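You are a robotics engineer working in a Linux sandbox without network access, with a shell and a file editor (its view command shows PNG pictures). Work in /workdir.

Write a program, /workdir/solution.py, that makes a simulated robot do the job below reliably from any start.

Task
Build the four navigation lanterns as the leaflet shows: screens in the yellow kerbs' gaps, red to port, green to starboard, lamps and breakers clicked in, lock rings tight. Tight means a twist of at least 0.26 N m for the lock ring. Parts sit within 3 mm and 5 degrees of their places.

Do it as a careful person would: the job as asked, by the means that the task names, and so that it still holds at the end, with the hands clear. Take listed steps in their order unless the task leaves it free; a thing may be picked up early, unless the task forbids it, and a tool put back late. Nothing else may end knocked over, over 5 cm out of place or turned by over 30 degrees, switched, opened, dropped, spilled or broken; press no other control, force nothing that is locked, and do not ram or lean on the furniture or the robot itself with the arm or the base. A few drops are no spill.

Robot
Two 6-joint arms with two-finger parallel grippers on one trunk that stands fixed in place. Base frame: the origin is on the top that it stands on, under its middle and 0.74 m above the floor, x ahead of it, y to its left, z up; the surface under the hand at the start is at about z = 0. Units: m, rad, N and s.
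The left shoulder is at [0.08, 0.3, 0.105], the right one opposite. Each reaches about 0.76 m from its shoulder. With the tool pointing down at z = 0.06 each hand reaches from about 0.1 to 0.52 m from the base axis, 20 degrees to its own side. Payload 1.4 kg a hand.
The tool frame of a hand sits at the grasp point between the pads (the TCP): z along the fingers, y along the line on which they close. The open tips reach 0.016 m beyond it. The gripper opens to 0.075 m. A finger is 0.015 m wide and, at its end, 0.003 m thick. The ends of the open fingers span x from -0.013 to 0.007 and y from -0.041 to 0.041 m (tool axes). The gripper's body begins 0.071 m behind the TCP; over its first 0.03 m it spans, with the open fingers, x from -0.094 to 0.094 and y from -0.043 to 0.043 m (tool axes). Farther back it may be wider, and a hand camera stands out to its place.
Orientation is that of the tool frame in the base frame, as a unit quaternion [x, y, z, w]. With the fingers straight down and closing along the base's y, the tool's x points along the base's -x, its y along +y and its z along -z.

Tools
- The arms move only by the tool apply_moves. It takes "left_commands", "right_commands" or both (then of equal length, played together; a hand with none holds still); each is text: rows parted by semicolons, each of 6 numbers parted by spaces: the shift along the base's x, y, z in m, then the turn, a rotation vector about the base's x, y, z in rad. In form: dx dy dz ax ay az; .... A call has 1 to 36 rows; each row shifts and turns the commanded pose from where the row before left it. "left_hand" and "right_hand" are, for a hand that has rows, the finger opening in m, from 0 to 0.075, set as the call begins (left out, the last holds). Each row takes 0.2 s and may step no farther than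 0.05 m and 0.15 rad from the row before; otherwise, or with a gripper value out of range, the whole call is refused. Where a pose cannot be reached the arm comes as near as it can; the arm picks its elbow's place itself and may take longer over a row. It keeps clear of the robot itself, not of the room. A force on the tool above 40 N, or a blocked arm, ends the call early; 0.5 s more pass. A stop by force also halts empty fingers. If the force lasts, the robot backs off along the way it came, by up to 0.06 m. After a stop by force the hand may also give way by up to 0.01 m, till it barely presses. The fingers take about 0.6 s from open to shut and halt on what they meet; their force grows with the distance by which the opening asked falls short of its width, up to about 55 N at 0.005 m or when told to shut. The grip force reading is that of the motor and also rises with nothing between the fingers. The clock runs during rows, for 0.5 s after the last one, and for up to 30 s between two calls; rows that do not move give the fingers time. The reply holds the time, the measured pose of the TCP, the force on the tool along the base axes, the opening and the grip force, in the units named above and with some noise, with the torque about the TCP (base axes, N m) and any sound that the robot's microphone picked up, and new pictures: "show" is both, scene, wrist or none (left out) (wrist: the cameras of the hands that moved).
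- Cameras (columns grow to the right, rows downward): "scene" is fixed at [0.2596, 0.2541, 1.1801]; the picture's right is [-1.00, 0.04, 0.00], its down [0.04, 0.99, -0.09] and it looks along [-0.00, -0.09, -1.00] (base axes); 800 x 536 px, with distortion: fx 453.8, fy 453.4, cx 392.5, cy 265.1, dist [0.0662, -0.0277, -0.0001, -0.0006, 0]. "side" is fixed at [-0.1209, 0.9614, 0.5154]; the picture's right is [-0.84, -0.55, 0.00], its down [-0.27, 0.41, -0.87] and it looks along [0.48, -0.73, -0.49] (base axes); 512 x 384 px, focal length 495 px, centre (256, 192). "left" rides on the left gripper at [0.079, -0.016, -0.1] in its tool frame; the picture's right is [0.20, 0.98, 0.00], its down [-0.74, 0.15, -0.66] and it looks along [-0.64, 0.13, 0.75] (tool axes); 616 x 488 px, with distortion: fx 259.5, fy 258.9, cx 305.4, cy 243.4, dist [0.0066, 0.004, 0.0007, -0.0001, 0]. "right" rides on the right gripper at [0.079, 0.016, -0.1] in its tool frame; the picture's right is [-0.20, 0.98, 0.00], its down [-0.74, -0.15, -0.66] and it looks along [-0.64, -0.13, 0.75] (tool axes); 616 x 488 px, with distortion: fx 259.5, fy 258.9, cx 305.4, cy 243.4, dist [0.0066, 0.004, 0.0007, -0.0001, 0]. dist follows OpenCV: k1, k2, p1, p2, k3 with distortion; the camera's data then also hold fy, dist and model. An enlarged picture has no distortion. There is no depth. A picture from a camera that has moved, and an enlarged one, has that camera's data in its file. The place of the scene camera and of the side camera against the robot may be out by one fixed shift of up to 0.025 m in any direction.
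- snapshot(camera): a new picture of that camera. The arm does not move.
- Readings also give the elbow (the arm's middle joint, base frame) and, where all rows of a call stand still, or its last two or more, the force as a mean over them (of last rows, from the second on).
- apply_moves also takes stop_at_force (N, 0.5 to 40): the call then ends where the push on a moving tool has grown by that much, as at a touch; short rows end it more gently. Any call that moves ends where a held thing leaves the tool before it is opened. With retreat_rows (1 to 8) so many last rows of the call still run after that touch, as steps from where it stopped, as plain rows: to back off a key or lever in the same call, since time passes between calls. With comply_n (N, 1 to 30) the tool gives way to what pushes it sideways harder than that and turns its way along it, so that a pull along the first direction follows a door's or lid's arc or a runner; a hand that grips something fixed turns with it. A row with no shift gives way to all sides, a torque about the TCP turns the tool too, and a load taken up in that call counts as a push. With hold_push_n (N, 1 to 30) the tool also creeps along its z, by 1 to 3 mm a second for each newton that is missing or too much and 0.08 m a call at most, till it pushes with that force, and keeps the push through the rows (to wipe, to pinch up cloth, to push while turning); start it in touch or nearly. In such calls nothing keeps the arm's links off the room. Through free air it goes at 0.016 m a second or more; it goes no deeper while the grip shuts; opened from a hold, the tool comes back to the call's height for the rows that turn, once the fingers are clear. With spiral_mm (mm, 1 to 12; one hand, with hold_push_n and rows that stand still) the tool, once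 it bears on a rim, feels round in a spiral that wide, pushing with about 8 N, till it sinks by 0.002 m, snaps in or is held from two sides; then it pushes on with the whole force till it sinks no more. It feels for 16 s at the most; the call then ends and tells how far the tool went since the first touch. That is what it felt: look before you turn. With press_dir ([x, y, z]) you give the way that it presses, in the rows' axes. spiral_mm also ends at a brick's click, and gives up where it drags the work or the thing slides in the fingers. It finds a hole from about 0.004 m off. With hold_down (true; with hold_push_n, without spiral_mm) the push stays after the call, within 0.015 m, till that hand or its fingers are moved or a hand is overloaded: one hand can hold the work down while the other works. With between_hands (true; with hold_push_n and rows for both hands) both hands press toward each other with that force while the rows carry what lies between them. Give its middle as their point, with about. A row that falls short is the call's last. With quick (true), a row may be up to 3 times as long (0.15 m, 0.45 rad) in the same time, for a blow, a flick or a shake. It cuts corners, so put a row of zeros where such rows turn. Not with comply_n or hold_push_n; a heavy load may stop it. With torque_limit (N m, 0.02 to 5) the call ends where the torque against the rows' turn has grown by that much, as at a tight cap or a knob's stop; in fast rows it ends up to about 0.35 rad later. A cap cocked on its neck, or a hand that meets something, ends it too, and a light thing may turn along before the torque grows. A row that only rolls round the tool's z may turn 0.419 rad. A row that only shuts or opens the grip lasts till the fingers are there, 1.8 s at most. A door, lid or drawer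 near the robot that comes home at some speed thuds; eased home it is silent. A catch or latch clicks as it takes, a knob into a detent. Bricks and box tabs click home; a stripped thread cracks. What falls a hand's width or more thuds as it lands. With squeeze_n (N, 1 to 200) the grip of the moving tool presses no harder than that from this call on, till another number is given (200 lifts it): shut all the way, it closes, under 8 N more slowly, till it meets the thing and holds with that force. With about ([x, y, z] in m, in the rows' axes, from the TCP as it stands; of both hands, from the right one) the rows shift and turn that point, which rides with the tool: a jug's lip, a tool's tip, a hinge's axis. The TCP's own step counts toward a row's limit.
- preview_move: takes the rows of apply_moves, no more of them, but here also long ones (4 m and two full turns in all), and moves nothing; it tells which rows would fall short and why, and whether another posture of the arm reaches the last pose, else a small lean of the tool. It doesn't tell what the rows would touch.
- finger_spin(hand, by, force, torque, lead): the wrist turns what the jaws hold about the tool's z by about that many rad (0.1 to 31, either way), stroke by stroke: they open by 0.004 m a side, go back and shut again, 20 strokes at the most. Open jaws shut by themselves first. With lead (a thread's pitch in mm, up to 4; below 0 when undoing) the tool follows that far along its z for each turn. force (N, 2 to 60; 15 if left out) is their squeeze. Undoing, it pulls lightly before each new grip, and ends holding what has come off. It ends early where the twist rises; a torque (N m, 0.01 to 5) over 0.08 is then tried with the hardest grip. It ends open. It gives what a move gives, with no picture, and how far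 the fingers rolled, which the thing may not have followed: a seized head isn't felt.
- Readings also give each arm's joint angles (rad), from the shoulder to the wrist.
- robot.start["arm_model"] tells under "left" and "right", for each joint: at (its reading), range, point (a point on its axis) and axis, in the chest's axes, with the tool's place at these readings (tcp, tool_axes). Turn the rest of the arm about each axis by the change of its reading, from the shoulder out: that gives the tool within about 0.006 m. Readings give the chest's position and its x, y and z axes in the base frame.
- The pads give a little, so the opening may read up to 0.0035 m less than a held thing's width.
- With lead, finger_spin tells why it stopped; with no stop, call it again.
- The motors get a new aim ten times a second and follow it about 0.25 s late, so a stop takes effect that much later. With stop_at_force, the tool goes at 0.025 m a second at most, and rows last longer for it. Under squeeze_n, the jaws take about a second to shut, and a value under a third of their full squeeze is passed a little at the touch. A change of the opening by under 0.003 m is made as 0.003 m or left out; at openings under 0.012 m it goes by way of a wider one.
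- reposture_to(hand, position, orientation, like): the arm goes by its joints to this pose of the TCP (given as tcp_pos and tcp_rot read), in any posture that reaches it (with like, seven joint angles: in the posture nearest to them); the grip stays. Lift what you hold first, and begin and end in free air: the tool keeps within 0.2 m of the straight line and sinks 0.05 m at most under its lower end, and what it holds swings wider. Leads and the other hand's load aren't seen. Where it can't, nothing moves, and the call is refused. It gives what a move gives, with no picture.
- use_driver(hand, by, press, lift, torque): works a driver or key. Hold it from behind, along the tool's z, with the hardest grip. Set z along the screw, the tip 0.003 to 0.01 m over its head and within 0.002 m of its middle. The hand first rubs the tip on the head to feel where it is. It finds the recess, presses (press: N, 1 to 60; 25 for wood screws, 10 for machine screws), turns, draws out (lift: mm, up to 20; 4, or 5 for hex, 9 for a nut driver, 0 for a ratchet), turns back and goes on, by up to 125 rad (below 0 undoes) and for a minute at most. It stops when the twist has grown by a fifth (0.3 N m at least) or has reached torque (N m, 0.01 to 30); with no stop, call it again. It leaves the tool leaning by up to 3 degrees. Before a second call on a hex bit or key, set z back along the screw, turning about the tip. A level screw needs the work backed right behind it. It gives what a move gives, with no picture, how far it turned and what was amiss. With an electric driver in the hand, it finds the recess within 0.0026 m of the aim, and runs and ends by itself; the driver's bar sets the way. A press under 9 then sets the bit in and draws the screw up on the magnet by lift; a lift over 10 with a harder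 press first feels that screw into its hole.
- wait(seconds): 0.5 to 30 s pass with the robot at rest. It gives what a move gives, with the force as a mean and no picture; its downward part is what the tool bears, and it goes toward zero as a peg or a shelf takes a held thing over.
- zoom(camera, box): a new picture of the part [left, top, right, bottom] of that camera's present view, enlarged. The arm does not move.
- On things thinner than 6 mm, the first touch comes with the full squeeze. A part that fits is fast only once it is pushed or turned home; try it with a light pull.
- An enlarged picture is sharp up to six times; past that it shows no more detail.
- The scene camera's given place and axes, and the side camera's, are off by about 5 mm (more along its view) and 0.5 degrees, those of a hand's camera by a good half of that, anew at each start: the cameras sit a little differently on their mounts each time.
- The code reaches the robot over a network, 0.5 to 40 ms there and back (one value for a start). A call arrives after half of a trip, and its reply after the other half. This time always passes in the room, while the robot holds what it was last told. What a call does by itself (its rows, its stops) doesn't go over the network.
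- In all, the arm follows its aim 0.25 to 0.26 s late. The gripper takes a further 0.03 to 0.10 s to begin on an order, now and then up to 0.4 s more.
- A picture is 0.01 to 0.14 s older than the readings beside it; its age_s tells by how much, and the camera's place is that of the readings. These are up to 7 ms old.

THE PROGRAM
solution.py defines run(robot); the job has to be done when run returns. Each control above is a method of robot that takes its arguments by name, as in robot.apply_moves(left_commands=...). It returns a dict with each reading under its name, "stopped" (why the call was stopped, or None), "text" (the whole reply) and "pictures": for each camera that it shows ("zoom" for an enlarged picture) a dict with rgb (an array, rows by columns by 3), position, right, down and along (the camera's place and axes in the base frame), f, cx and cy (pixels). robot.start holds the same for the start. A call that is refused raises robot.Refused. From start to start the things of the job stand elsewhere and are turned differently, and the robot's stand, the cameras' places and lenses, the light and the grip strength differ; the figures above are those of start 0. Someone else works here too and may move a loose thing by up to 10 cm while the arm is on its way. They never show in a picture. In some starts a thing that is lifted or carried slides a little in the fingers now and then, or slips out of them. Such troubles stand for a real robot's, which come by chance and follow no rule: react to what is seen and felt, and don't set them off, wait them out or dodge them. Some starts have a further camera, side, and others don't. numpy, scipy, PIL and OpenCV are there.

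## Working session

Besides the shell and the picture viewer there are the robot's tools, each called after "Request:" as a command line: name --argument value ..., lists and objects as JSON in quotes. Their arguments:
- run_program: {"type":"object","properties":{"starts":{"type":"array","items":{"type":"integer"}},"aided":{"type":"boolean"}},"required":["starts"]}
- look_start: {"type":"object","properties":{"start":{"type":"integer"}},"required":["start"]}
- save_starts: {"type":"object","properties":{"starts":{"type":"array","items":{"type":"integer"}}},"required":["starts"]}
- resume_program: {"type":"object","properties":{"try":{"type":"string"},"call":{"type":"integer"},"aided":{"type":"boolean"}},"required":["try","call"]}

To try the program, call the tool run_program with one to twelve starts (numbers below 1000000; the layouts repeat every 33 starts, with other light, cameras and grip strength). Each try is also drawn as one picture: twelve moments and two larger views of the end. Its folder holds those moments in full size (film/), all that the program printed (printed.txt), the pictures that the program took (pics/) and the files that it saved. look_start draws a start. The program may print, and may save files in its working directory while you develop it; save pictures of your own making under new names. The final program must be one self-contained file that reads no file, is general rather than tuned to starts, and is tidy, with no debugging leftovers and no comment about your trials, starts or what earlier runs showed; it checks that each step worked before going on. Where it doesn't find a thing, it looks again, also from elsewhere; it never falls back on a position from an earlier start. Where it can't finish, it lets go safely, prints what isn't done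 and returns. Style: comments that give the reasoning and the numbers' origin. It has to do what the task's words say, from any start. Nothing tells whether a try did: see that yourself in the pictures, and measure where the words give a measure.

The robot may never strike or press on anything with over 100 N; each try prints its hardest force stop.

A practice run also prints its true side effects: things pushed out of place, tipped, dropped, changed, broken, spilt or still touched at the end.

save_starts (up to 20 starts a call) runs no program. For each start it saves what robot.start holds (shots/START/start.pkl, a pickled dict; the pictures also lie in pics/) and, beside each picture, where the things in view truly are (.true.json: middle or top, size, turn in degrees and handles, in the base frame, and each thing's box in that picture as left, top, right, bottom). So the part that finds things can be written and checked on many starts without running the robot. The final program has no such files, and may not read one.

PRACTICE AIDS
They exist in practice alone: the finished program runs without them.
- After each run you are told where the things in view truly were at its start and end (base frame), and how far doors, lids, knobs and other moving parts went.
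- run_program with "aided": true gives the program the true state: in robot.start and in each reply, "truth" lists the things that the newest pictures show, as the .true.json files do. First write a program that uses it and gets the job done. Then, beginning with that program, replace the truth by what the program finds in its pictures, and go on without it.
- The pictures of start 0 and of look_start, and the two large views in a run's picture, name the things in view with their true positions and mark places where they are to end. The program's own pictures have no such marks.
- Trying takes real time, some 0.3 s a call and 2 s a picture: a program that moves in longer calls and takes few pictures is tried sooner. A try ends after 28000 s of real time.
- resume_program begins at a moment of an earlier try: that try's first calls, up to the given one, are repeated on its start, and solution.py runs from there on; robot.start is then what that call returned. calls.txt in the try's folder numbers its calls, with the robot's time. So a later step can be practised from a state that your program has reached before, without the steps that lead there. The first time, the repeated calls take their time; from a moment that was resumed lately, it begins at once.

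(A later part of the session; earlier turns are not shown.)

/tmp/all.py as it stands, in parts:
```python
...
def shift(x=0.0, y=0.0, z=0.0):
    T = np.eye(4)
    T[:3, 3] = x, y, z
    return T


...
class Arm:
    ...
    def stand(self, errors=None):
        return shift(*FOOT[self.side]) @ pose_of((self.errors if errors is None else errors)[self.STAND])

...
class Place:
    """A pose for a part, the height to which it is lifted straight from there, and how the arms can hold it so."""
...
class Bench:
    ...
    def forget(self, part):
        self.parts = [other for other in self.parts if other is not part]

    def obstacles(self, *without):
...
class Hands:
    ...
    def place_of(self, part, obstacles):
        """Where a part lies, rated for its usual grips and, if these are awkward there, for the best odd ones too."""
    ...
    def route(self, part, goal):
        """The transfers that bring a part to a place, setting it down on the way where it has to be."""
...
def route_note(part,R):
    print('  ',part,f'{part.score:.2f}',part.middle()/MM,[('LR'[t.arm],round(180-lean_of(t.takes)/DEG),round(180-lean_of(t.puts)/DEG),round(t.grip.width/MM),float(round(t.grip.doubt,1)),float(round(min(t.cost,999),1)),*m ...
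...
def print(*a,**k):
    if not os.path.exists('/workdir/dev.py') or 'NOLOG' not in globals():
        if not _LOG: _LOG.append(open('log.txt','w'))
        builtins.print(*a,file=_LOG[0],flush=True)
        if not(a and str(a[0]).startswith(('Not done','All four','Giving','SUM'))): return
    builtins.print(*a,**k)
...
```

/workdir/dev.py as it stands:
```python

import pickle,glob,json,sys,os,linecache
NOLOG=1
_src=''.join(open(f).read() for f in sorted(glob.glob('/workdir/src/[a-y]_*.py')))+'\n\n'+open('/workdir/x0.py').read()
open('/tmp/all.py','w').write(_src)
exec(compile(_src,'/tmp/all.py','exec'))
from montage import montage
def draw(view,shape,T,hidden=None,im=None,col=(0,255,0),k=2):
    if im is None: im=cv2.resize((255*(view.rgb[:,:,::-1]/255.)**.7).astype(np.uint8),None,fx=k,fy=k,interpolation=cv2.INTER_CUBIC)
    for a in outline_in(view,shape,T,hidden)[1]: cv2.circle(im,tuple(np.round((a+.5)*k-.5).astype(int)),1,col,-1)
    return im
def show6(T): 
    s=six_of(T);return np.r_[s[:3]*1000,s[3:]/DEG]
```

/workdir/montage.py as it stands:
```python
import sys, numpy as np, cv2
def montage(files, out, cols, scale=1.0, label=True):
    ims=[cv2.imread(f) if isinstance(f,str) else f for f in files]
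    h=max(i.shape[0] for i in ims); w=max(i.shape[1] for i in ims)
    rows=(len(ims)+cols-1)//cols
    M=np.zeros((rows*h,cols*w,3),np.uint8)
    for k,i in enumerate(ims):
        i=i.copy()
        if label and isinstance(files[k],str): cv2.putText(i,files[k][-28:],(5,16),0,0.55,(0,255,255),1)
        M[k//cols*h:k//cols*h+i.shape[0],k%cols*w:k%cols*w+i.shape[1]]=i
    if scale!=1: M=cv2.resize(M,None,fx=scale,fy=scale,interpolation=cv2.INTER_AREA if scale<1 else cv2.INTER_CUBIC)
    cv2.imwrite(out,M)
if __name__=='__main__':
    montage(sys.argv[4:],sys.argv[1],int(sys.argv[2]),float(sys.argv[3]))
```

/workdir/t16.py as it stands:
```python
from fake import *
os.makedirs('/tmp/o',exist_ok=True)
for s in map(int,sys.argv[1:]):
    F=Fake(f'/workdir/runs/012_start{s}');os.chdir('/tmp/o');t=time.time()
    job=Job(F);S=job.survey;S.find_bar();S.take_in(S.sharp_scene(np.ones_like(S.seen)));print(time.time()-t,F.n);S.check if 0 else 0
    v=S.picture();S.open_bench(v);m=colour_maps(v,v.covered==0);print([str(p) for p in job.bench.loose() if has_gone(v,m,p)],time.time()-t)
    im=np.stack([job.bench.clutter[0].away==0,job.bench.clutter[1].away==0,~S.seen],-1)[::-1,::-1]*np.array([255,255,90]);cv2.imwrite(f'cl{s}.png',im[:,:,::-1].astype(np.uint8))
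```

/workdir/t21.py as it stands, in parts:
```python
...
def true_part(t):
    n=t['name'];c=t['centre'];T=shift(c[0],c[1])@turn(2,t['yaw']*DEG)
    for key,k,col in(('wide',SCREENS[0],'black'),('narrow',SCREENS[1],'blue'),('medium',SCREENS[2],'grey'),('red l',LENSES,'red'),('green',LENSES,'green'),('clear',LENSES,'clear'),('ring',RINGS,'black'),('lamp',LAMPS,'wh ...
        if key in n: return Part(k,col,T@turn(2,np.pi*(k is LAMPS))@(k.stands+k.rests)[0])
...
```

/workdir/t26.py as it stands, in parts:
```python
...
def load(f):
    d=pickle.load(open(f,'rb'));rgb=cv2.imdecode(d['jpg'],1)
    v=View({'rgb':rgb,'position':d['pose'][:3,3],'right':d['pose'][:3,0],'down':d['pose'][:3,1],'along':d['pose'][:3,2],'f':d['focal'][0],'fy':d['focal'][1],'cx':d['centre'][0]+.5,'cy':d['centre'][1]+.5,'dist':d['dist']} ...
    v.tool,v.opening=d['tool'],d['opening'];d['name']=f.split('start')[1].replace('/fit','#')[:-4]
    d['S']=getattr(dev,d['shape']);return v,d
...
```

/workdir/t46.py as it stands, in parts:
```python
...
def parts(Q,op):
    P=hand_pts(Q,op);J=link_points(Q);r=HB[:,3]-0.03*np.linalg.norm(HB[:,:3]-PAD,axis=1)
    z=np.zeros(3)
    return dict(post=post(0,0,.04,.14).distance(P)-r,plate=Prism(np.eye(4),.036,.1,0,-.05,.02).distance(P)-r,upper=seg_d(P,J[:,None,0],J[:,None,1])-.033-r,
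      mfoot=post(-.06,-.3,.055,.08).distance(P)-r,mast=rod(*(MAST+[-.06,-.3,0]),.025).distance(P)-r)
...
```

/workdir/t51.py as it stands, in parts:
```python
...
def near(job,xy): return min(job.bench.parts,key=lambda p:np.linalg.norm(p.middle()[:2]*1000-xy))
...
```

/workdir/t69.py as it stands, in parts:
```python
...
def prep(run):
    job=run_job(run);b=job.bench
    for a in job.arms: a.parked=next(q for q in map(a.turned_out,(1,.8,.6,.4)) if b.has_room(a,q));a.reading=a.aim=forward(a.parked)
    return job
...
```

View /workdir/runs/027_start211/film.png

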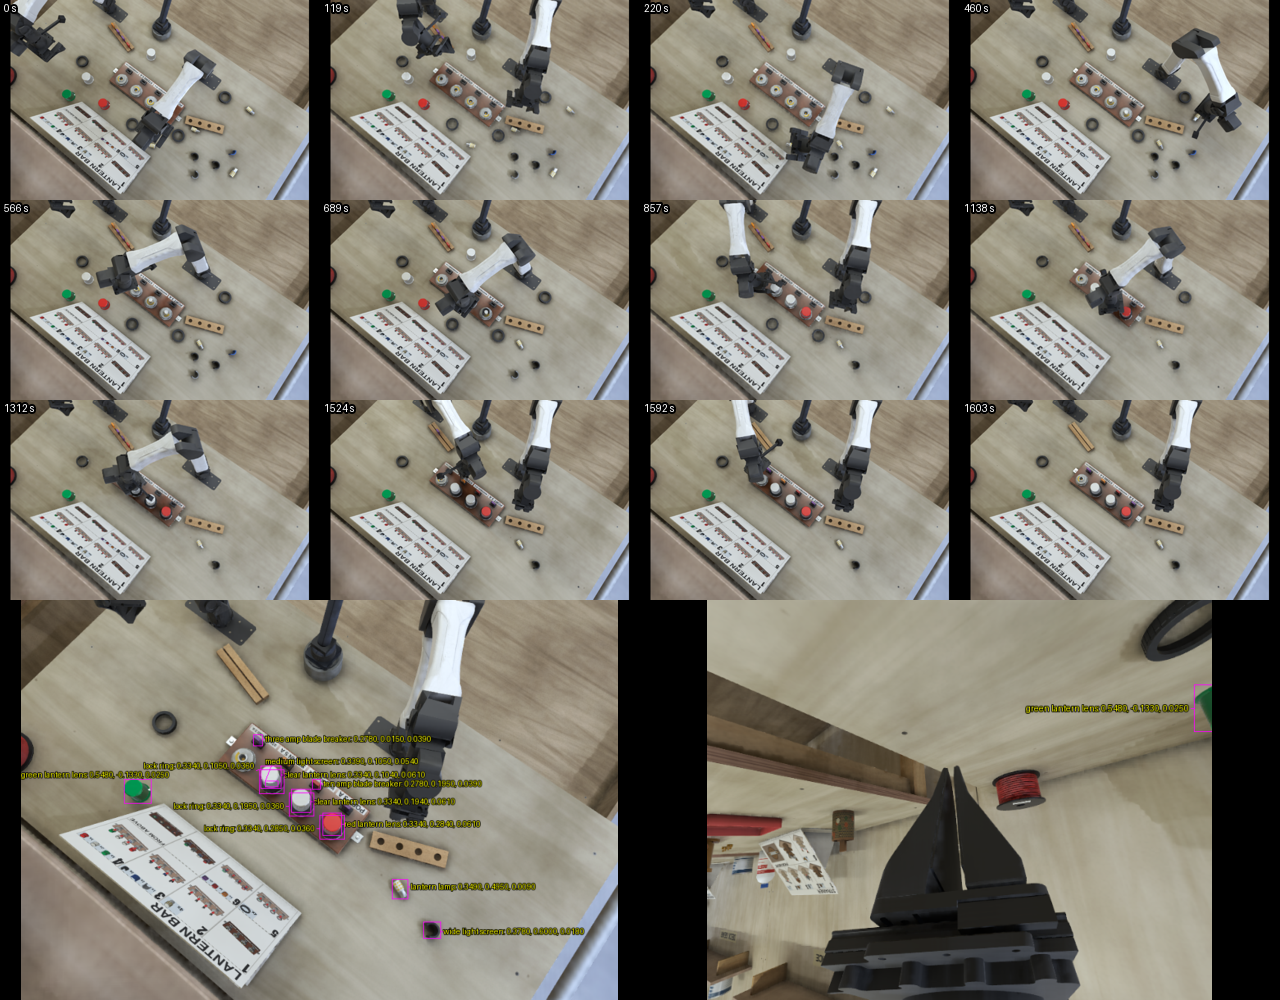

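```bash
cd /workdir; ls runs | grep -E "start(13|46|79|112|145)$"; ls runs/027_start211; ls runs/027_start211/pics | wc -l; ls runs/027_start211/pics | grep png | tr '\n' ' ' | cut -c1-3000; sed -n 1,25p t21.py; sed -n '1,/def search/p' src/g_survey.py | sed -n '/^class Survey/,$p'
```

```text
013_start13
019_start79
calls.txt
film
film.png
pics
printed.txt
solution.py
474
000_left.png 000_right.png 000_scene.png 000_side.png 004_scene.png 005_zoom.png 006_zoom.png 012_scene.png 013_zoom.png 014_zoom.png 020_zoom.png 021_left.png 026_zoom.png 027_left.png 031_zoom.png 032_left.png 035_zoom.png 036_left.png 041_left.png 044_left.png 048_left.png 051_left.png 057_zoom.png 058_right.png 063_zoom.png 064_right.png 069_zoom.png 070_right.png 074_zoom.png 075_right.png 078_right.png 082_right.png 085_right.png 089_right.png 095_scene.png 096_zoom.png 097_zoom.png 098_zoom.png 099_zoom.png 1001_scene.png 1005_zoom.png 100_zoom.png 1014_zoom.png 1016_left.png 101_zoom.png 1021_left.png 1022_zoom.png 1026_zoom.png 1029_left.png 102_zoom.png 103_zoom.png 1040_scene.png 1046_zoom.png 1057_zoom.png 1059_right.png 1069_right.png 1070_zoom.png 1074_zoom.png 1077_right.png 107_scene.png 1089_scene.png 108_zoom.png 1094_zoom.png 109_zoom.png 1104_zoom.png 1106_right.png 110_zoom.png 1115_right.png 1116_zoom.png 111_zoom.png 1120_zoom.png 1123_right.png 112_zoom.png 1133_scene.png 1135_scene.png 1136_scene.png 1137_scene.png 1138_scene.png 1139_scene.png 113_zoom.png 114_zoom.png 115_zoom.png 119_scene.png 120_zoom.png 121_zoom.png 122_zoom.png 123_zoom.png 124_zoom.png 125_zoom.png 126_zoom.png 127_zoom.png 128_scene.png 129_zoom.png 130_zoom.png 131_zoom.png 132_zoom.png 133_zoom.png 134_zoom.png 135_zoom.png 136_zoom.png 140_scene.png 141_zoom.png 142_zoom.png 143_zoom.png 144_zoom.png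 145_zoom.png 146_zoom.png 147_zoom.png 148_zoom.png 154_left.png 155_zoom.png 156_scene.png 160_zoom.png 171_zoom.png 178_scene.png 183_zoom.png 192_zoom.png 195_left.png 200_left.png 201_zoom.png 205_zoom.png 216_scene.png 220_zoom.png 230_zoom.png 238_scene.png 242_zoom.png 253_zoom.png 260_scene.png 264_zoom.png 274_zoom.png 276_left.png 284_left.png 285_zoom.png 290_zoom.png 293_left.png 304_scene.png 308_zoom.png 318_zoom.png 325_scene.png 329_zoom.png 340_zoom.png 347_scene.png 351_zoom.png 360_zoom.png 362_left.png 369_left.png 370_zoom.png 374_zoom.png 377_left.png 388_scene.png 389_scene.png 390_scene.png 391_scene.png 392_scene.png 393_scene.png 394_scene.png 398_zoom.png 407_zoom.png 409_left.png 420_left.png 421_zoom.png 425_zoom.png 426_scene.png 430_zoom.png 439_zoom.png 447_scene.png 451_zoom.png 460_zoom.png 462_left.png 473_left.png 474_zoom.png 478_zoom.png 479_left.png 480_zoom.png 481_scene.png 485_zoom.png 494_zoom.png 496_left.png 508_left.png 509_zoom.png 513_zoom.png 514_scene.png 518_zoom.png 527_zoom.png 529_left.png 540_left.png 541_zoom.png 546_zoom.png 547_scene.png 551_zoom.png 560_zoom.png 562_left.png 573_left.png 574_zoom.png 578_zoom.png 579_scene.png 584_zoom.png 593_zoom.png 595_right.png 608_right.png 609_zoom.png 613_zoom.png 614_scene.png 620_zoom.png 629_zoom.png 631_left.png 641_left.png 642_zoom.png 647_zoom.png 651_left.png 730_zoom.png 731_scene.png 735_zoom.png 745_zoom.png 747_left.png 754_left.png 755_zoom.png 759_zoom.png 763_left.png 842_zoom.png 843_scene.png 847_zoom.png 858_zoom.png 860_left.png 
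from t17 import *
from common import load_true
KINDS={k.name:k for k,_,_ in SORTS}
def state_job(s):
    run=f'/workdir/runs/013_start{s}'
    if 12<=s<=23 and s!=21:
        job,st=setup(run,s);b=job.bench;S=job.survey;S.leaflet=st['leaflet']
        b.parts=[Part(KINDS[k],c,T,sc) for k,c,T,sc,_ in st['parts']]
        solid=lambda m:cv2.morphologyEx(m.view(np.uint8),cv2.MORPH_OPEN,np.ones((3,3))).view(bool)
        b.clutter=[Clutter(b.bar,solid(st['wooden']),.018)];b.unseen=Clutter(b.bar,~st['seen'],.055)
        if s in(14,15):
            for t in load_true(s):
                if not any(np.linalg.norm(p.middle()-t['centre'])<.03 for p in b.parts): b.parts.append(true_part(t))
    else:
        class R: start=pickle.load(open(f'/workdir/shots/{s}/start.pkl','rb'))
        job=Job(R);b=job.bench;S=job.survey;b.bar=pickle.load(open('/workdir/bars.pkl','rb'))[s];b.bar[2,3]=0
        v=View(R.start['pictures']['scene']);S.cover_known(v)
        S.leaflet=find_leaflet(v,colour_maps(v,S.area_in(v,(IN_USE[0],BOARD[1],*IN_USE[2:]))&(v.covered==0))['clear'],b.bar)
        b.parts=[true_part(t) for t in load_true(s)];g=level_grid(b.bar,*IN_USE,CELL);b.unseen=Clutter(b.bar,np.zeros(g.shape[:2],bool),.055)
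        br=[p for p in b.parts if p.kind is BREAKERS]
        if len(br)==2:
            m=(br[0].middle()+br[1].middle())/2;u=unit(br[0].middle()-br[1].middle());d=g-m
            b.clutter=[Clutter(b.bar,(abs(d@u)<.08)&(abs(d@np.cross(UP,u))<.016),.018)]
    b.fixtures=[Prism(b.bar@shift(WALL_X+.5),.5,1.5,0,-1,2),*(Prism(b.bar@shift(y=k*(SIDE_Y+.5)),1.5,.5,0,-1,2) for k in(-1,1)),Prism(S.leaflet@shift(.1),.104,LEAFLET.y+5*MM,0,-.01,LEAFLET.top+.01)]
    for a in job.arms:
class Survey:
    """The overview: finds the bar, the leaflet, the parts and whatever else stands on the bench."""

    HOLDER_HEIGHT, OTHER_HEIGHT = 18 * MM, 55 * MM  # of the wooden holders; and more than any part's
    LOW = 12 * MM * UP  # where a thing of unknown height is taken to be

    def __init__(self, rig, bench, arms):
        self.rig, self.bench, self.arms = rig, bench, arms
        self.correction = np.eye(4)
        self.chance = np.random.default_rng(0)  # so that a second look at a spot comes from elsewhere
        self.whole = self.leaflet = self.cells = self.seen = self.wooden = self.strange = None

    def picture(self, box=None):
        view = self.rig.picture('scene', box)
        view.pose = self.correction @ view.pose
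        return view

    def find_bar(self):
        """Finds the bar and the leaflet. The bar's size in the picture tells how high over the bench the camera is."""
        whole = self.whole = self.picture()
        fits = [fit_bar_from_above(whole, rough) for rough in rough_bars(whole)]
        fits.sort(key=lambda fit: -fit.support * fit.count)
        # A fit that is one lantern off is almost as good in the whole view, but not in an enlarged one.
        fit = max((fit_bar_from_above(self.picture(zoom_box(whole, carry(fit.pose, BOARD_CORNERS), 6)), fit.pose)
                   for fit in fits[:2]), key=lambda fit: fit.support)
        if DEBUG: print('bar', s6(six_of(fit.pose)), round(fit.support, 2))
        lower = shift(z=-fit.pose[2, 3])
        self.correction, self.bench.bar, whole.pose = (lower @ T for T in (self.correction, fit.pose, whole.pose))
        self.leaflet = None
        self.cover_known(whole)
        near_side = self.area_in(whole, (IN_USE[0], BOARD[1], *IN_USE[2:])) & (whole.covered == 0)
        self.leaflet = find_leaflet(whole, colour_maps(whole, near_side)['clear'], self.bench.bar)
        self.cells = level_grid(self.bench.bar, *IN_USE, CELL)
        self.seen, self.wooden, self.strange = np.zeros((3, *self.cells.shape[:2]), bool)
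        self.bench.fixtures = [
            Prism(self.bench.bar @ shift(WALL_X + 0.5), 0.5, 1.5, 0, -1, 2),
            *(Prism(self.bench.bar @ shift(y=side * (SIDE_Y + 0.5)), 1.5, 0.5, 0, -1, 2) for side in (-1, 1)),
            Prism(self.leaflet @ shift(0.1), 0.104, LEAFLET.y + 5 * MM, 0, -0.01, LEAFLET.top + 0.01)]
        self.bench.clutter = [Clutter(self.bench.bar, ~self.seen, self.OTHER_HEIGHT)]
        return fit.support

    def cover_known(self, view):
        """Covers the robot, the bar with all that is built on it, and the leaflet."""
        for arm in self.arms:
            arm.cover_body(view, arm.joints())
        for points, radius in (([(0, 0, 0.02)], 0.07), (MAST, 0.04), ([(-0.14, 0, 0.65)], 0.09)):  # foot, mast, head
            view.cover_balls(carry(trunk_of(self.arms[0]), points), radius)
        view.cover_balls(carry(self.bench.bar, BOARD_CORNERS), 3 * MM)
        view.cover_balls(carry(self.bench.bar @ shift(TABS_X), TABS.hull()), 3 * MM)
        for station in range(4):
            view.cover(carry(self.bench.on_bar(station), BAR.lantern.hull))
        self.bench.cover_built(view)
        if self.leaflet is not None:
            view.cover_balls(carry(self.leaflet, LEAFLET.hull()), 6 * MM)

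    def area_in(self, view, limits):
        """The pixels that show a rectangle of the bench, given in the bar's frame."""
        pixels = np.stack(np.meshgrid(*(np.arange(1.5, length, 4) for length in view.size)), axis=-1)
        x, y, _ = np.moveaxis(carry(inv(self.bench.bar), view.on_level(pixels)), -1, 0)
        inside = (x > limits[0]) & (x < limits[1]) & (y > limits[2]) & (y < limits[3])
        return cv2.resize(inside.view(np.uint8), tuple(view.size), interpolation=cv2.INTER_NEAREST).view(bool)

    def open_bench(self, view):
        """Covers all but the open bench; gives the cells that the view then shows."""
        self.cover_known(view)
        view.covered[~self.area_in(view, IN_USE)] = 1
        return view.shows(view.project(self.cells))

    def sharp_scene(self, wanted):
        """The scene camera's view of some cells, pieced together from enlarged pictures at 1.2 pixels a mm."""
        whole = self.picture()
        power = int(np.clip(np.ceil(1200 / whole.scale_at(self.bench.bar[:3, 3])), 2, 4))
        view, shown = whole.enlarged(power), self.open_bench(whole)
        wanted = widened(wanted & ~widened(~shown, 0.01), 0.04) & shown
        sharp = np.zeros(view.covered.shape, bool)
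        for tile in np.unique((whole.project(self.cells[wanted]) / whole.size * power).astype(int), axis=0):
            size = whole.size / power * 1.04
            corner = np.clip((tile + 0.5) * whole.size / power - size / 2, 0, whole.size - size)
            sharp |= view.paste(self.picture(np.r_[corner, corner + size]))
        view.covered[~sharp] = 1
        return view

    def take_in(self, view):
        """Brings the parts and the clutter up to date with a view from the scene camera; gives the cells shown."""
        shown = self.open_bench(view)
        if shown.sum() < 100:
            return np.zeros_like(shown)
        maps = colour_maps(view, view.covered == 0)
        low = np.clip(view.project(self.cells + self.LOW).round(), 0, view.size - 1).astype(int)[..., ::-1]
        low = tuple(np.moveaxis(low, -1, 0))
        in_view = shown & (view.covered[low] == 0)
        self.seen |= in_view
        self.wooden[in_view] = (maps['wooden'] & ~maps['red'])[low][in_view]
        self.strange[in_view] = maps['any'][low][in_view]
        self.settle_on(parts_in(view, maps) + [part for part in self.bench.loose() if not has_gone(view, maps, part)])
        if DEBUG: survey_note(self, view, maps)
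        return shown

    def settle_on(self, readings):
        """Keeps the surest readings, as many of each sort as there are. What they don't account for is clutter."""
        bench, readings = self.bench, those_apart(sorted(readings, key=lambda part: -part.score))
        bench.parts = [part for part in bench.parts if part.built]
        for kind, colour, count in SORTS:
            count -= len(of_sort(bench.parts, kind, colour))
            bench.parts += of_sort(readings, kind, colour)[:count]
        self.whole.covered[:] = 0
        for part in bench.loose():
            self.whole.cover_balls(carry(part.pose, part.shape.hull), 6 * MM)
        self.strange &= self.whole.shows(self.whole.project(self.cells + self.LOW))
        bench.clutter = [Clutter(bench.bar, solid(self.wooden), self.HOLDER_HEIGHT),
                         Clutter(bench.bar, solid(self.strange), self.OTHER_HEIGHT)]
        bench.unseen = Clutter(bench.bar, ~self.seen, self.OTHER_HEIGHT)

    def sure_parts(self):
        """The parts that are built, held or seen for sure."""
        return ([part for part in self.bench.parts if part.score > SURE or part.built]
                + [arm.held.part for arm in self.arms if arm.held])

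    def stand_aside(self, arm, worth):
        """Takes an arm to the posture in which it hides the least of some cells' worth from the scene camera."""
        pixels = self.whole.project(self.cells)

        def hidden(q):
            self.whole.covered[:] = 0
            arm.cover_body(self.whole, q)
            return worth[~self.whole.shows(pixels)].sum()

        postures = np.array([arm.turned_out(angle, posture) for angle in np.arange(-0.8, 2.5, 0.4)
                             for posture in (FOLDED, UNFOLDED)])
        for q in sorted(postures[self.bench.has_room(arm, postures)], key=hidden)[:4]:
            if self.bench.try_swing(arm, q):
                return

    def search(self, count):
```

```bash
cd /workdir; sed -n '/def setup/,/^def \|^if __/p' t17.py t16.py t1[0-5].py 2>/dev/null | head -40; sed -n '/def true_part/,/^def \|^if __/p' t21.py t17.py | head -20; cat runs/027_start211/pics/156_scene.json | head -c 700; echo; sed -n '150,160p;215,262p;386,396p' runs/027_start211/calls.txt | tr '\n' ';'; grep -n "lamp" runs/019_start79/log.txt | head -12 | cut -c1-220
```

```text
def setup(run,s):
    class R: start=pickle.load(open(f'/workdir/shots/{s%33}/start.pkl','rb'))
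    st=pickle.load(open(run+'/state.pkl','rb'));job=Job(R);job.bench.bar=st['bar']
    for a,(e,m,g) in zip(job.arms,st['arms']): a.errors,a.mount,a.given_mount=e,m,g
    return job,st
def hand_view(arm,f,opening=.075):
def true_part(t):
    n=t['name'];c=t['centre'];T=shift(c[0],c[1])@turn(2,t['yaw']*DEG)
    for key,k,col in(('wide',SCREENS[0],'black'),('narrow',SCREENS[1],'blue'),('medium',SCREENS[2],'grey'),('red l',LENSES,'red'),('green',LENSES,'green'),('clear',LENSES,'clear'),('ring',RINGS,'black'),('lamp',LAMPS,'white'),('three',BREAKERS,'purple'),('ten',BREAKERS,'red'),('five',BREAKERS,'orange')):
        if key in n: return Part(k,col,T@turn(2,np.pi*(k is LAMPS))@(k.stands+k.rests)[0])
def simulate(s):
{"position": [0.5184, 0.3768, 1.0964], "right": [-0.6198, 0.7848, 0.0], "down": [0.7624, 0.6021, -0.2372], "along": [-0.1861, -0.147, -0.9715], "f": 613.9, "cx": 392.5, "cy": 265.1, "fy": 613.4, "dist": [0.0662, -0.0277, -0.0001, -0.0006, 0], "model": "radial", "age_s": 0.022}
150 236.1 s zoom;151 238.3 s apply_moves;152 239.8 s apply_moves;153 241.4 s apply_moves;154 242.1 s apply_moves;155 243.4 s apply_moves;156 245.1 s apply_moves;157 245.1 s snapshot;158 253.3 s apply_moves;159 253.3 s preview_move;160 259.2 s apply_moves;215 340.1 s apply_moves;216 340.1 s zoom;217 340.2 s preview_move;218 342.3 s apply_moves;219 344.5 s apply_moves;220 346.0 s apply_moves;221 347.5 s apply_moves;222 349.2 s apply_moves;223 350.9 s apply_moves;224 351.0 s preview_move;225 356.5 s apply_moves;226 356.5 s zoom;227 358.6 s apply_moves;228 360.2 s apply_moves;229 361.5 s apply_moves;230 362.2 s apply_moves;231 363.5 s apply_moves;232 365.2 s apply_moves;233 365.2 s snapshot;234 370.6 s apply_moves;235 370.6 s preview_move;236 375.8 s apply_moves;237 375.8 s zoom;238 375.8 s preview_move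;239 377.9 s apply_moves;240 379.5 s apply_moves;241 381.0 s apply_moves;242 382.7 s apply_moves;243 384.4 s apply_moves;244 384.5 s preview_move;245 389.8 s apply_moves;246 389.8 s zoom;247 391.9 s apply_moves;248 391.9 s snapshot;249 394.1 s apply_moves;250 396.2 s apply_moves;251 398.3 s apply_moves;252 400.4 s apply_moves;253 401.3 s apply_moves;254 402.9 s apply_moves;255 404.6 s apply_moves;256 404.6 s snapshot;257 404.6 s zoom;258 405.4 s apply_moves;259 406.7 s apply_moves;260 408.0 s apply_moves;261 408.0 s zoom;262 408.2 s preview_move;386 609.1 s apply_moves;387 609.1 s snapshot;388 609.2 s zoom;389 610.0 s apply_moves;390 611.3 s apply_moves;391 613.0 s apply_moves;392 613.0 s zoom;393 613.1 s snapshot;394 619.0 s apply_moves;395 619.0 s preview_move;396 621.9 s apply_moves;21:   survey #18 c60 scene 19 20 ['white lamp 0.53']
22:   survey #19 c70 scene 20 20 ['white lamp 0.56']
23:== port lamp t=143 cpu=34
```

```bash
cd /workdir && d=runs/027_start211/pics; python montage.py tmp/m.png 4 0.55 $d/156_scene.png $d/160_zoom.png $d/171_zoom.png $d/178_scene.png $d/183_zoom.png $d/216_scene.png $d/220_zoom.png $d/238_scene.png $d/242_zoom.png $d/260_scene.png $d/304_scene.png $d/308_zoom.png $d/325_scene.png $d/329_zoom.png $d/347_scene.png $d/388_scene.png
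```

```text
(no output)
```

View /workdir/tmp/m.png

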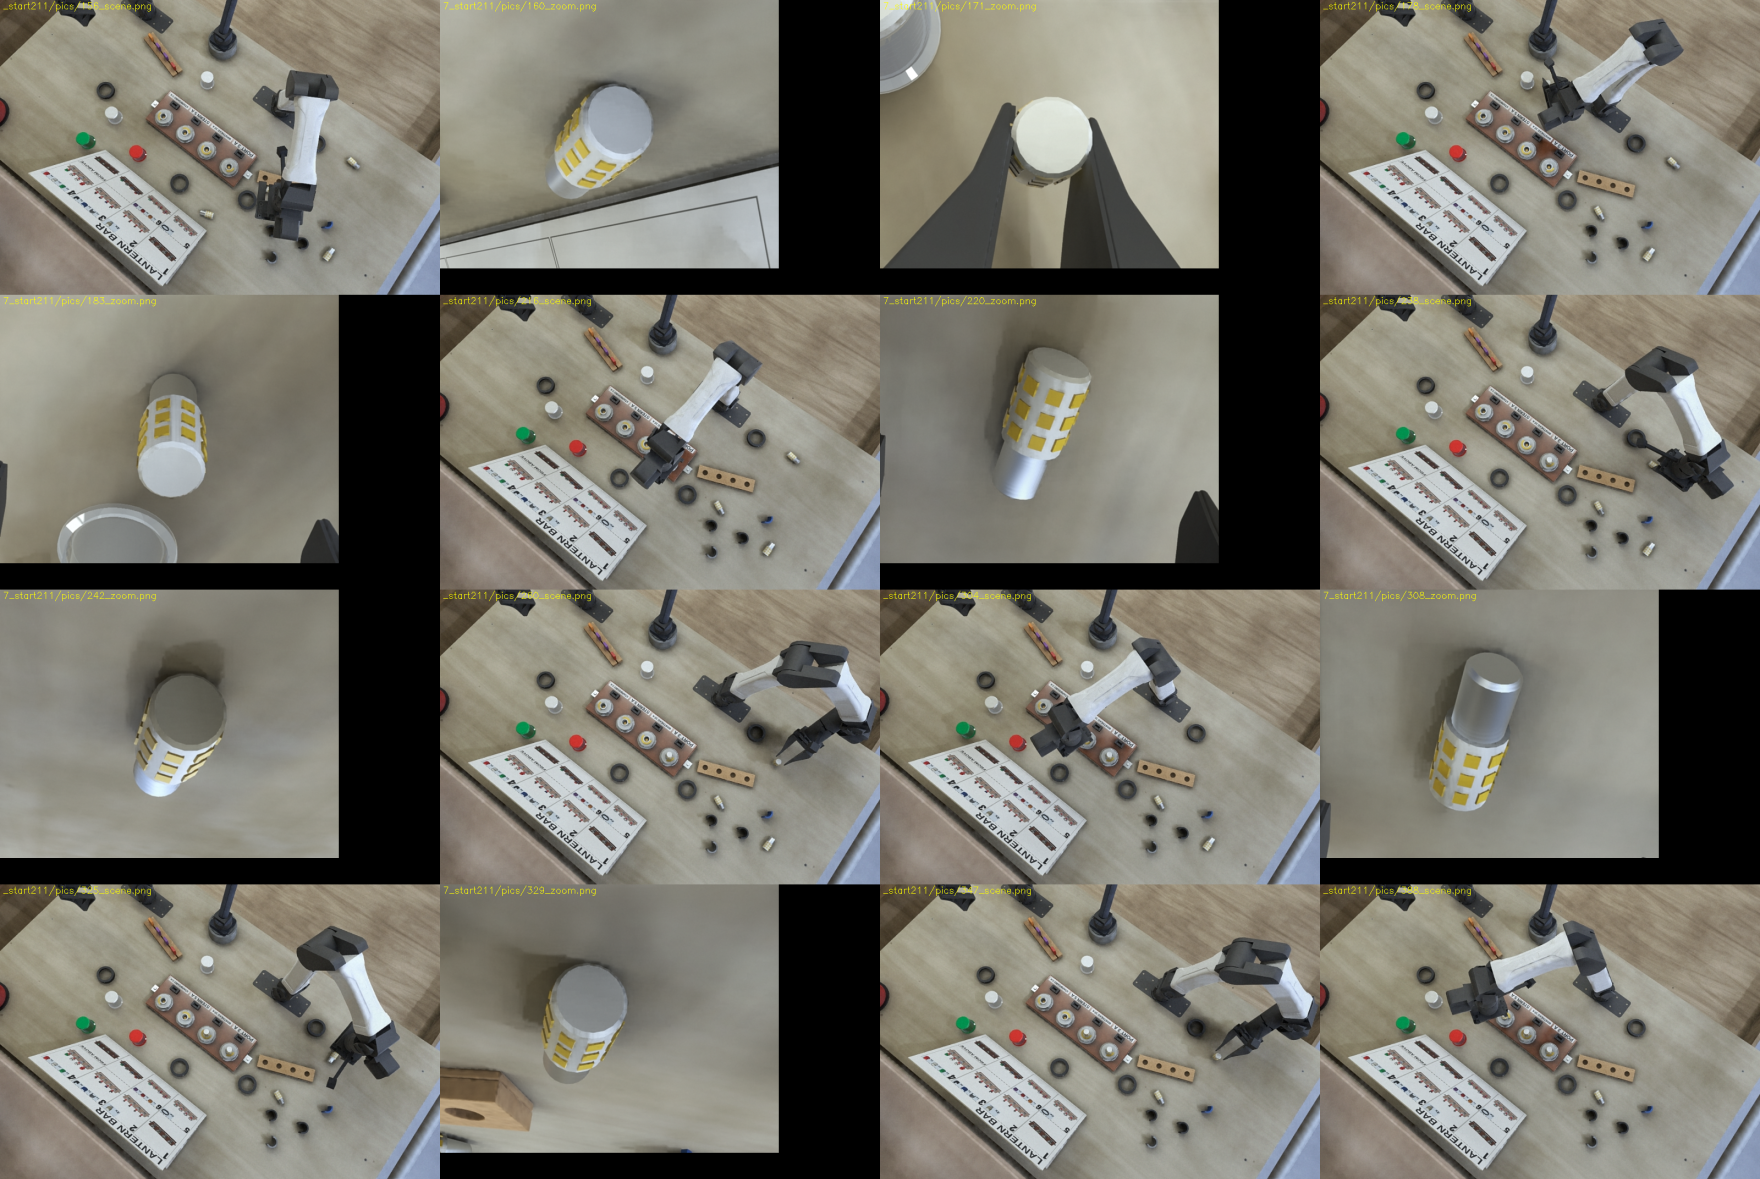

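```bash
cd /workdir && sed -n '/^class View/,/def project/p' src/b_vision.py; sed -n '/^def colour_maps/,/^def /p;/^def solid/,/^def /p;/^def has_gone/,/^class /p' src/g_survey.py; cat > t72.py <<'E'
from t69 import *
import json
D='runs/027_start211/pics/'
def pic(n):
    f=glob.glob(D+f'{n:03d}_*.png')[0];j=json.load(open(f[:-3]+'json'));j['rgb']=cv2.imread(f)[:,:,::-1].copy();return j
job=prep('runs/019_start79');b=job.bench;S=job.survey;H=job.hands
print(b.bar[:3,3],[a.stand()[:3,3] for a in job.arms])
p=true_part(dict(name='lamp',centre=[.349,.495,.009],yaw=-23))
off=b.bar[:3,3]-[.334,.15,0];p.pose=shift(*off)@p.pose
old=near(job,(308,440));b.forget(old);b.parts.append(p);b.clutter=b.clutter[:1]
goal=Place(b.bar@job.steps[0][3].on_bar,job.steps[0][3].rise,True)
P=H.place_of(p,b.obstacles(p));print('start',P.costs.min(axis=1));route_note(p,H.route(p,goal))
b.parts=[p];P=H.place_of(p,b.obstacles(p));print('start',P.costs.min(axis=1));route_note(p,H.route(p,goal))
E
timeout 300 python t72.py
```

```text
class View:
    """One picture with its camera's pose (x right, y down, z along the view)."""

    def __init__(self, picture, camera='scene'):
        self.camera, self.rgb = camera, np.asarray(picture['rgb'])
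        self.size = np.array(self.rgb.shape[1::-1])
        self.pose = shift(*picture['position'])
        axes = np.array([picture['right'], picture['down'], picture['along']]).T
        self.pose[:3, :3] = Rotation.from_matrix(axes).as_matrix()
        self.focal = np.array([picture['f'], picture.get('fy') or picture['f']])
        self.centre = np.array([picture['cx'], picture['cy']]) - 0.5  # cx, cy count from the picture's corner
        self.dist = picture.get('dist')
        self.covered = np.zeros(self.rgb.shape[:2], np.uint8)
        self._smooth = {}

    def pixels(self):
        return np.stack(np.meshgrid(*map(np.arange, self.size)), axis=-1)

    def project(self, P):
def colour_maps(view, bench):
    """Which pixels show which colour; `bench` marks those that mostly show the bare bench.

    Colours are log ratios to the bench's colour round about, which cancels exposure and colour cast. The bench is
    beige, so white, grey and black things are all bluer than it (by 0.1 to 0.2), while its shadows are yellower.
    The other limits lie midway between the measured colours of the parts, the wooden holders and the bench.
    """
    red, green, blue = np.moveaxis(np.log(view.smooth(0.8) + 8), -1, 0)
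    tones = np.stack([(red + green + blue) / 3, red - green, blue - (red + green) / 2], axis=-1)
    few, bench = tones[::8, ::8], bench[::8, ::8]
    usual = np.median(few[bench], axis=0)
    bare = (bench & (np.abs(few - usual) < [0.3, 0.08, 0.15]).all(axis=-1)).astype(np.float32)[..., None]
    blurred = lambda values: np.atleast_3d(cv2.GaussianBlur(values, (0, 0), len(few) / 25))
    tones -= cv2.resize(usual + blurred((few - usual) * bare) / (blurred(bare) + 0.01), tuple(view.size))
    light, red, blue = np.moveaxis(tones, -1, 0)
    plain = (np.abs(red + 0.05) < 0.17) & (blue < 0.4)
    neutral = plain & (blue > 0.06)
    dark = neutral & (light < -0.25) | plain & (light < -0.7) & (blue > 0.03 + 0.15 * (light + 0.7))
    yellow = (blue < -0.22) & (red < -0.45 * blue) & (light > -0.6)
    white = neutral | yellow | (light > 0.15) & (red < 0.08)
    maps = {'black': dark, 'grey': (neutral | dark) & (light < 0.3), 'clear': neutral & (light > -0.3),
            'white': cv2.morphologyEx(white.view(np.uint8), cv2.MORPH_CLOSE, np.ones((3, 3))) > 0,
            'blue': (blue > 0.35) & (red < -0.1) & (red > -blue), 'green': (red < -0.3) & (blue < -0.7 * red),
            'red': (red > 0.45) & (blue > -0.8 * red), 'purple': (red > 0.1) & (blue > 0.15),
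            'orange': (red > 0.2) & (blue < -0.42) & (blue < -1.3 * red)}
    maps['any'] = np.any(list(maps.values()), axis=0)
    return {**maps, 'yellow': yellow, 'wooden': (red > 0.09) & (blue < -0.14) & (light > -0.7),
            'facing up': plain & (blue > 0.11), 'light': light}


def silhouette(view, solids, T, corner, size):
def has_gone(view, maps, part):
    shown, coloured = shares_of(view, maps, part)
    return shown > 0.4 and coloured < 0.3 and not part.faint


# The leaflet is an A3 card that leans back on a stand behind the bar.
LEAFLET, LEAFLET_LEAN = Block(2, 420, 0, 310), 28 * DEG


def find_leaflet(view, pale, bar):
    """The pose at which the leaflet covers most of the pale pixels, and its lower part few others.

    Its upper part may be behind the wall.
    """
    pale = cv2.morphologyEx(pale.view(np.uint8), cv2.MORPH_CLOSE, np.ones((9, 9))).view(bool)
    merits = ((LEAFLET, np.where(pale, 1, -0.5) * (view.covered == 0)),
              (Block(2, 420, 0, 80), -1.0 * (~pale & (view.covered == 0))))

    def pose(x):
        return bar @ shift(x[0], x[1]) @ turn(2, 3 * x[2]) @ turn(1, LEAFLET_LEAN)

    def covers(x):
        return sum(merit[silhouette(view, [piece], pose(x), 0, view.size) > 0].sum() for piece, merit in merits)

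    x = np.array(max(itertools.product(np.arange(0.06, 0.3, 0.04), np.arange(-0.12, 0.13, 0.04), [0]), key=covers))
    for stride in np.array([20, 20, 10, 10, 10, 5, 5, 5, 2, 2, 2]) * MM:
        x = max(x + stride * np.array(list(itertools.product((0, -1, 1), repeat=3))), key=covers)
    return pose(x)


def widened(mask, by):
    """A mask of the bench's grid grown by a distance."""
    return cv2.distanceTransform((~mask).view(np.uint8), cv2.DIST_L2, 3) * CELL <= by


def solid(mask):
def solid(mask):
    """A mask of the bench's grid without its cracks and specks."""
    """A mask of the bench's grid without its cracks and specks."""
    mask = cv2.morphologyEx(mask.view(np.uint8), cv2.MORPH_CLOSE, np.ones((2, 2)))
    mask = cv2.morphologyEx(mask.view(np.uint8), cv2.MORPH_CLOSE, np.ones((2, 2)))
    return cv2.morphologyEx(mask, cv2.MORPH_OPEN, np.ones((3, 3))).view(bool)
    return cv2.morphologyEx(mask, cv2.MORPH_OPEN, np.ones((3, 3))).view(bool)




class Survey:
class Survey:
    """The overview: finds the bar, the leaflet, the parts and whatever else stands on the bench."""

    HOLDER_HEIGHT, OTHER_HEIGHT = 18 * MM, 55 * MM  # of the wooden holders; and more than any part's
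    LOW = 12 * MM * UP  # where a thing of unknown height is taken to be

    def __init__(self, rig, bench, arms):
        self.rig, self.bench, self.arms = rig, bench, arms
        self.correction = np.eye(4)
        self.chance = np.random.default_rng(0)  # so that a second look at a spot comes from elsewhere
        self.whole = self.leaflet = self.cells = self.seen = self.wooden = self.strange = None

    def picture(self, box=None):
        view = self.rig.picture('scene', box)
        view.pose = self.correction @ view.pose
        return view

    def find_bar(self):
        """Finds the bar and the leaflet. The bar's size in the picture tells how high over the bench the camera is."""
        whole = self.whole = self.picture()
        fits = [fit_bar_from_above(whole, rough) for rough in rough_bars(whole)]
        fits.sort(key=lambda fit: -fit.support * fit.count)
        # A fit that is one lantern off is almost as good in the whole view, but not in an enlarged one.
        fit = max((fit_bar_from_above(self.picture(zoom_box(whole, carry(fit.pose, BOARD_CORNERS), 6)), fit.pose)
                   for fit in fits[:2]), key=lambda fit: fit.support)
        if DEBUG: print('bar', s6(six_of(fit.pose)), round(fit.support, 2))
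        lower = shift(z=-fit.pose[2, 3])
        self.correction, self.bench.bar, whole.pose = (lower @ T for T in (self.correction, fit.pose, whole.pose))
        self.leaflet = None
        self.cover_known(whole)
        near_side = self.area_in(whole, (IN_USE[0], BOARD[1], *IN_USE[2:])) & (whole.covered == 0)
        self.leaflet = find_leaflet(whole, colour_maps(whole, near_side)['clear'], self.bench.bar)
        self.cells = level_grid(self.bench.bar, *IN_USE, CELL)
        self.seen, self.wooden, self.strange = np.zeros((3, *self.cells.shape[:2]), bool)
        self.bench.fixtures = [
            Prism(self.bench.bar @ shift(WALL_X + 0.5), 0.5, 1.5, 0, -1, 2),
            *(Prism(self.bench.bar @ shift(y=side * (SIDE_Y + 0.5)), 1.5, 0.5, 0, -1, 2) for side in (-1, 1)),
            Prism(self.leaflet @ shift(0.1), 0.104, LEAFLET.y + 5 * MM, 0, -0.01, LEAFLET.top + 0.01)]
        self.bench.clutter = [Clutter(self.bench.bar, ~self.seen, self.OTHER_HEIGHT)]
        return fit.support

    def cover_known(self, view):
        """Covers the robot, the bar with all that is built on it, and the leaflet."""
        for arm in self.arms:
            arm.cover_body(view, arm.joints())
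        for points, radius in (([(0, 0, 0.02)], 0.07), (MAST, 0.04), ([(-0.14, 0, 0.65)], 0.09)):  # foot, mast, head
            view.cover_balls(carry(trunk_of(self.arms[0]), points), radius)
        view.cover_balls(carry(self.bench.bar, BOARD_CORNERS), 3 * MM)
        view.cover_balls(carry(self.bench.bar @ shift(TABS_X), TABS.hull()), 3 * MM)
        for station in range(4):
            view.cover(carry(self.bench.on_bar(station), BAR.lantern.hull))
        self.bench.cover_built(view)
        if self.leaflet is not None:
            view.cover_balls(carry(self.leaflet, LEAFLET.hull()), 6 * MM)

    def area_in(self, view, limits):
        """The pixels that show a rectangle of the bench, given in the bar's frame."""
        pixels = np.stack(np.meshgrid(*(np.arange(1.5, length, 4) for length in view.size)), axis=-1)
        x, y, _ = np.moveaxis(carry(inv(self.bench.bar), view.on_level(pixels)), -1, 0)
        inside = (x > limits[0]) & (x < limits[1]) & (y > limits[2]) & (y < limits[3])
        return cv2.resize(inside.view(np.uint8), tuple(view.size), interpolation=cv2.INTER_NEAREST).view(bool)

    def open_bench(self, view):
        """Covers all but the open bench; gives the cells that the view then shows."""
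        self.cover_known(view)
        view.covered[~self.area_in(view, IN_USE)] = 1
        return view.shows(view.project(self.cells))

    def sharp_scene(self, wanted):
        """The scene camera's view of some cells, pieced together from enlarged pictures at 1.2 pixels a mm."""
        whole = self.picture()
        power = int(np.clip(np.ceil(1200 / whole.scale_at(self.bench.bar[:3, 3])), 2, 4))
        view, shown = whole.enlarged(power), self.open_bench(whole)
        wanted = widened(wanted & ~widened(~shown, 0.01), 0.04) & shown
        sharp = np.zeros(view.covered.shape, bool)
        for tile in np.unique((whole.project(self.cells[wanted]) / whole.size * power).astype(int), axis=0):
            size = whole.size / power * 1.04
            corner = np.clip((tile + 0.5) * whole.size / power - size / 2, 0, whole.size - size)
            sharp |= view.paste(self.picture(np.r_[corner, corner + size]))
        view.covered[~sharp] = 1
        return view

    def take_in(self, view):
        """Brings the parts and the clutter up to date with a view from the scene camera; gives the cells shown."""
        shown = self.open_bench(view)
        if shown.sum() < 100:
            return np.zeros_like(shown)
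        maps = colour_maps(view, view.covered == 0)
        low = np.clip(view.project(self.cells + self.LOW).round(), 0, view.size - 1).astype(int)[..., ::-1]
        low = tuple(np.moveaxis(low, -1, 0))
        in_view = shown & (view.covered[low] == 0)
        self.seen |= in_view
        self.wooden[in_view] = (maps['wooden'] & ~maps['red'])[low][in_view]
        self.strange[in_view] = maps['any'][low][in_view]
        self.settle_on(parts_in(view, maps) + [part for part in self.bench.loose() if not has_gone(view, maps, part)])
        if DEBUG: survey_note(self, view, maps)
        return shown

    def settle_on(self, readings):
        """Keeps the surest readings, as many of each sort as there are. What they don't account for is clutter."""
        bench, readings = self.bench, those_apart(sorted(readings, key=lambda part: -part.score))
        bench.parts = [part for part in bench.parts if part.built]
        for kind, colour, count in SORTS:
            count -= len(of_sort(bench.parts, kind, colour))
            bench.parts += of_sort(readings, kind, colour)[:count]
        self.whole.covered[:] = 0
        for part in bench.loose():
            self.whole.cover_balls(carry(part.pose, part.shape.hull), 6 * MM)
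        self.strange &= self.whole.shows(self.whole.project(self.cells + self.LOW))
        bench.clutter = [Clutter(bench.bar, solid(self.wooden), self.HOLDER_HEIGHT),
                         Clutter(bench.bar, solid(self.strange), self.OTHER_HEIGHT)]
        bench.unseen = Clutter(bench.bar, ~self.seen, self.OTHER_HEIGHT)

    def sure_parts(self):
        """The parts that are built, held or seen for sure."""
        return ([part for part in self.bench.parts if part.score > SURE or part.built]
                + [arm.held.part for arm in self.arms if arm.held])

    def stand_aside(self, arm, worth):
        """Takes an arm to the posture in which it hides the least of some cells' worth from the scene camera."""
        pixels = self.whole.project(self.cells)

        def hidden(q):
            self.whole.covered[:] = 0
            arm.cover_body(self.whole, q)
            return worth[~self.whole.shows(pixels)].sum()

        postures = np.array([arm.turned_out(angle, posture) for angle in np.arange(-0.8, 2.5, 0.4)
                             for posture in (FOLDED, UNFOLDED)])
        for q in sorted(postures[self.bench.has_room(arm, postures)], key=hidden)[:4]:
            if self.bench.try_swing(arm, q):
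                return

    def search(self, count):
        """Looks over the bench, with the arms here and there and then with their own cameras, for `count` parts."""
        likely = np.exp(-(np.linalg.norm(self.cells - self.bench.bar[:3, 3], axis=-1) / 0.5) ** 4)  # round the bar
        worth = likely.copy()
        for _ in range(5):
            for arm in self.arms:
                self.stand_aside(arm, worth)
            shown = self.take_in(self.sharp_scene(worth > 0))
            worth *= np.where(shown, 0.1, 1) * widened(~shown, 0.035)  # a part at the edge may have been cut off
            if len(self.sure_parts()) >= count:
                return
        worth += 10 * likely * widened(self.strange, 0.01)
        known = robot_stand(self.arms[0]) + self.bench.fixtures + self.bench.obstacles()[:2]
        left = np.all([obstacle.distance(self.cells) > 0 for obstacle in known], axis=0)
        hints = [part for part in self.bench.loose() if part.score <= SURE]
        for _ in range(12):
            for part in hints:
                worth[self.cells_near(part.middle(), 0.01)] += 1000 * part.score
            spot = self.cells.reshape(-1, 3)[cv2.GaussianBlur(worth * left, (0, 0), 0.015 / CELL).argmax()] + self.LOW
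            shown, hints = self.look_closer(spot)
            worth[shown] *= 0.3
            left &= ~self.cells_near(spot, 0.035)
            if len(self.sure_parts()) >= count:
                return

    def cells_near(self, point, within):
        return np.linalg.norm((self.cells - point)[..., :2], axis=-1) < within

    def look_closer(self, spot):
        """Takes a hand over a spot, if one gets there, and identifies what lies there."""
        options = [option for arm in self.arms for option in self.bench.outlooks(arm, spot)]
        for _, arm, q in sorted(options, key=lambda option: option[0] + self.chance.uniform(0, 4))[:5]:
            if self.bench.try_swing(arm.other, arm.other.parked) and self.bench.try_swing(arm, q):
                return self.identify(arm, spot)
        return np.zeros_like(self.seen), []

    def identify(self, arm, spot):
        """Tells by edges and colour which of the missing parts, if any, lies at a spot in a hand's view.

        Gives the cells that the view shows, and what else in it looks like a missing part.
        """
        view, close = arm.look(), arm.look(spot + arc(0.055, 0, 0.04)[0])
        arm.cover_hand(view)
        arm.cover_hand(close)
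        far = np.linalg.norm(view.on_level(view.pixels()) - view.pose[:3, 3], axis=-1) > 0.35
        view.covered[far] = 1  # farther off, the slanting view tells less than the scene camera's
        shown, sure = self.open_bench(view), self.sure_parts()
        if shown.sum() < 100:
            return np.zeros_like(shown), []
        maps, found, hints = colour_maps(view, view.covered == 0), [], []
        readings = parts_in(view, maps)
        for kind, colour, count in SORTS:
            if len(of_sort(sure, kind, colour)) < count:
                hints += of_sort(readings, kind, colour)
                fit = search_resting(close, kind.shape, [shift(*spot[:2]) @ T for _, T in kind.lays], self.bench.hides)
                part = Part(kind, colour, fit.pose, fit.support)
                if DEBUG: note('identify', close, kind.shape, fit, shift(*spot), more=(str(part), spot / MM, np.array(shares_of(view, maps, part)) * 100))
                # A lens's edges are like no other thing's, and a clear one may have little colour of its own.
                part.faint, least = True, 0.2 if kind is LENSES else 0.45
                if fit.support > SURE and fit.count > 50 and shares_of(view, maps, part)[1] > least:
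                    found.append(part)
        is_new = lambda part: not any(overlapping(part, other) for other in self.sure_parts())
        self.settle_on([part for part in self.bench.loose() if part.score > SURE or not has_gone(view, maps, part)]
                       + list(filter(is_new, found)))
        if DEBUG: survey_note(self, view, maps)
        return shown, list(filter(is_new, hints))

    def check(self):
        """Searches again if a part that should be in view is not: someone may have moved it."""
        view = self.picture()
        self.open_bench(view)
        maps = colour_maps(view, view.covered == 0)
        gone = [part for part in self.bench.loose() if has_gone(view, maps, part)]
        if DEBUG and gone: print('gone:', *[(str(p), p.middle()) for p in gone])
        if gone:
            self.search(len(self.sure_parts()))Traceback (most recent call last):
  File "/workdir/t72.py", line 6, in <module>
    job=prep('runs/019_start79');b=job.bench;S=job.survey;H=job.hands
  File "/workdir/t69.py", line 3, in prep
    job=run_job(run);b=job.bench
  File "/workdir/t51.py", line 4, in run_job
    s=int(run.split('start')[-1]);job,st=setup(run,s);b=job.bench;S=job.survey;S.leaflet=st['leaflet']
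                                         ~~~~~^^^^^^^
  File "/workdir/t17.py", line 7, in setup
    st=pickle.load(open(run+'/state.pkl','rb'));job=Job(R);job.bench.bar=st['bar']
                   ~~~~^^^^^^^^^^^^^^^^^^^^^^^
FileNotFoundError: [Errno 2] No such file or directory: 'runs/019_start79/state.pkl'
```

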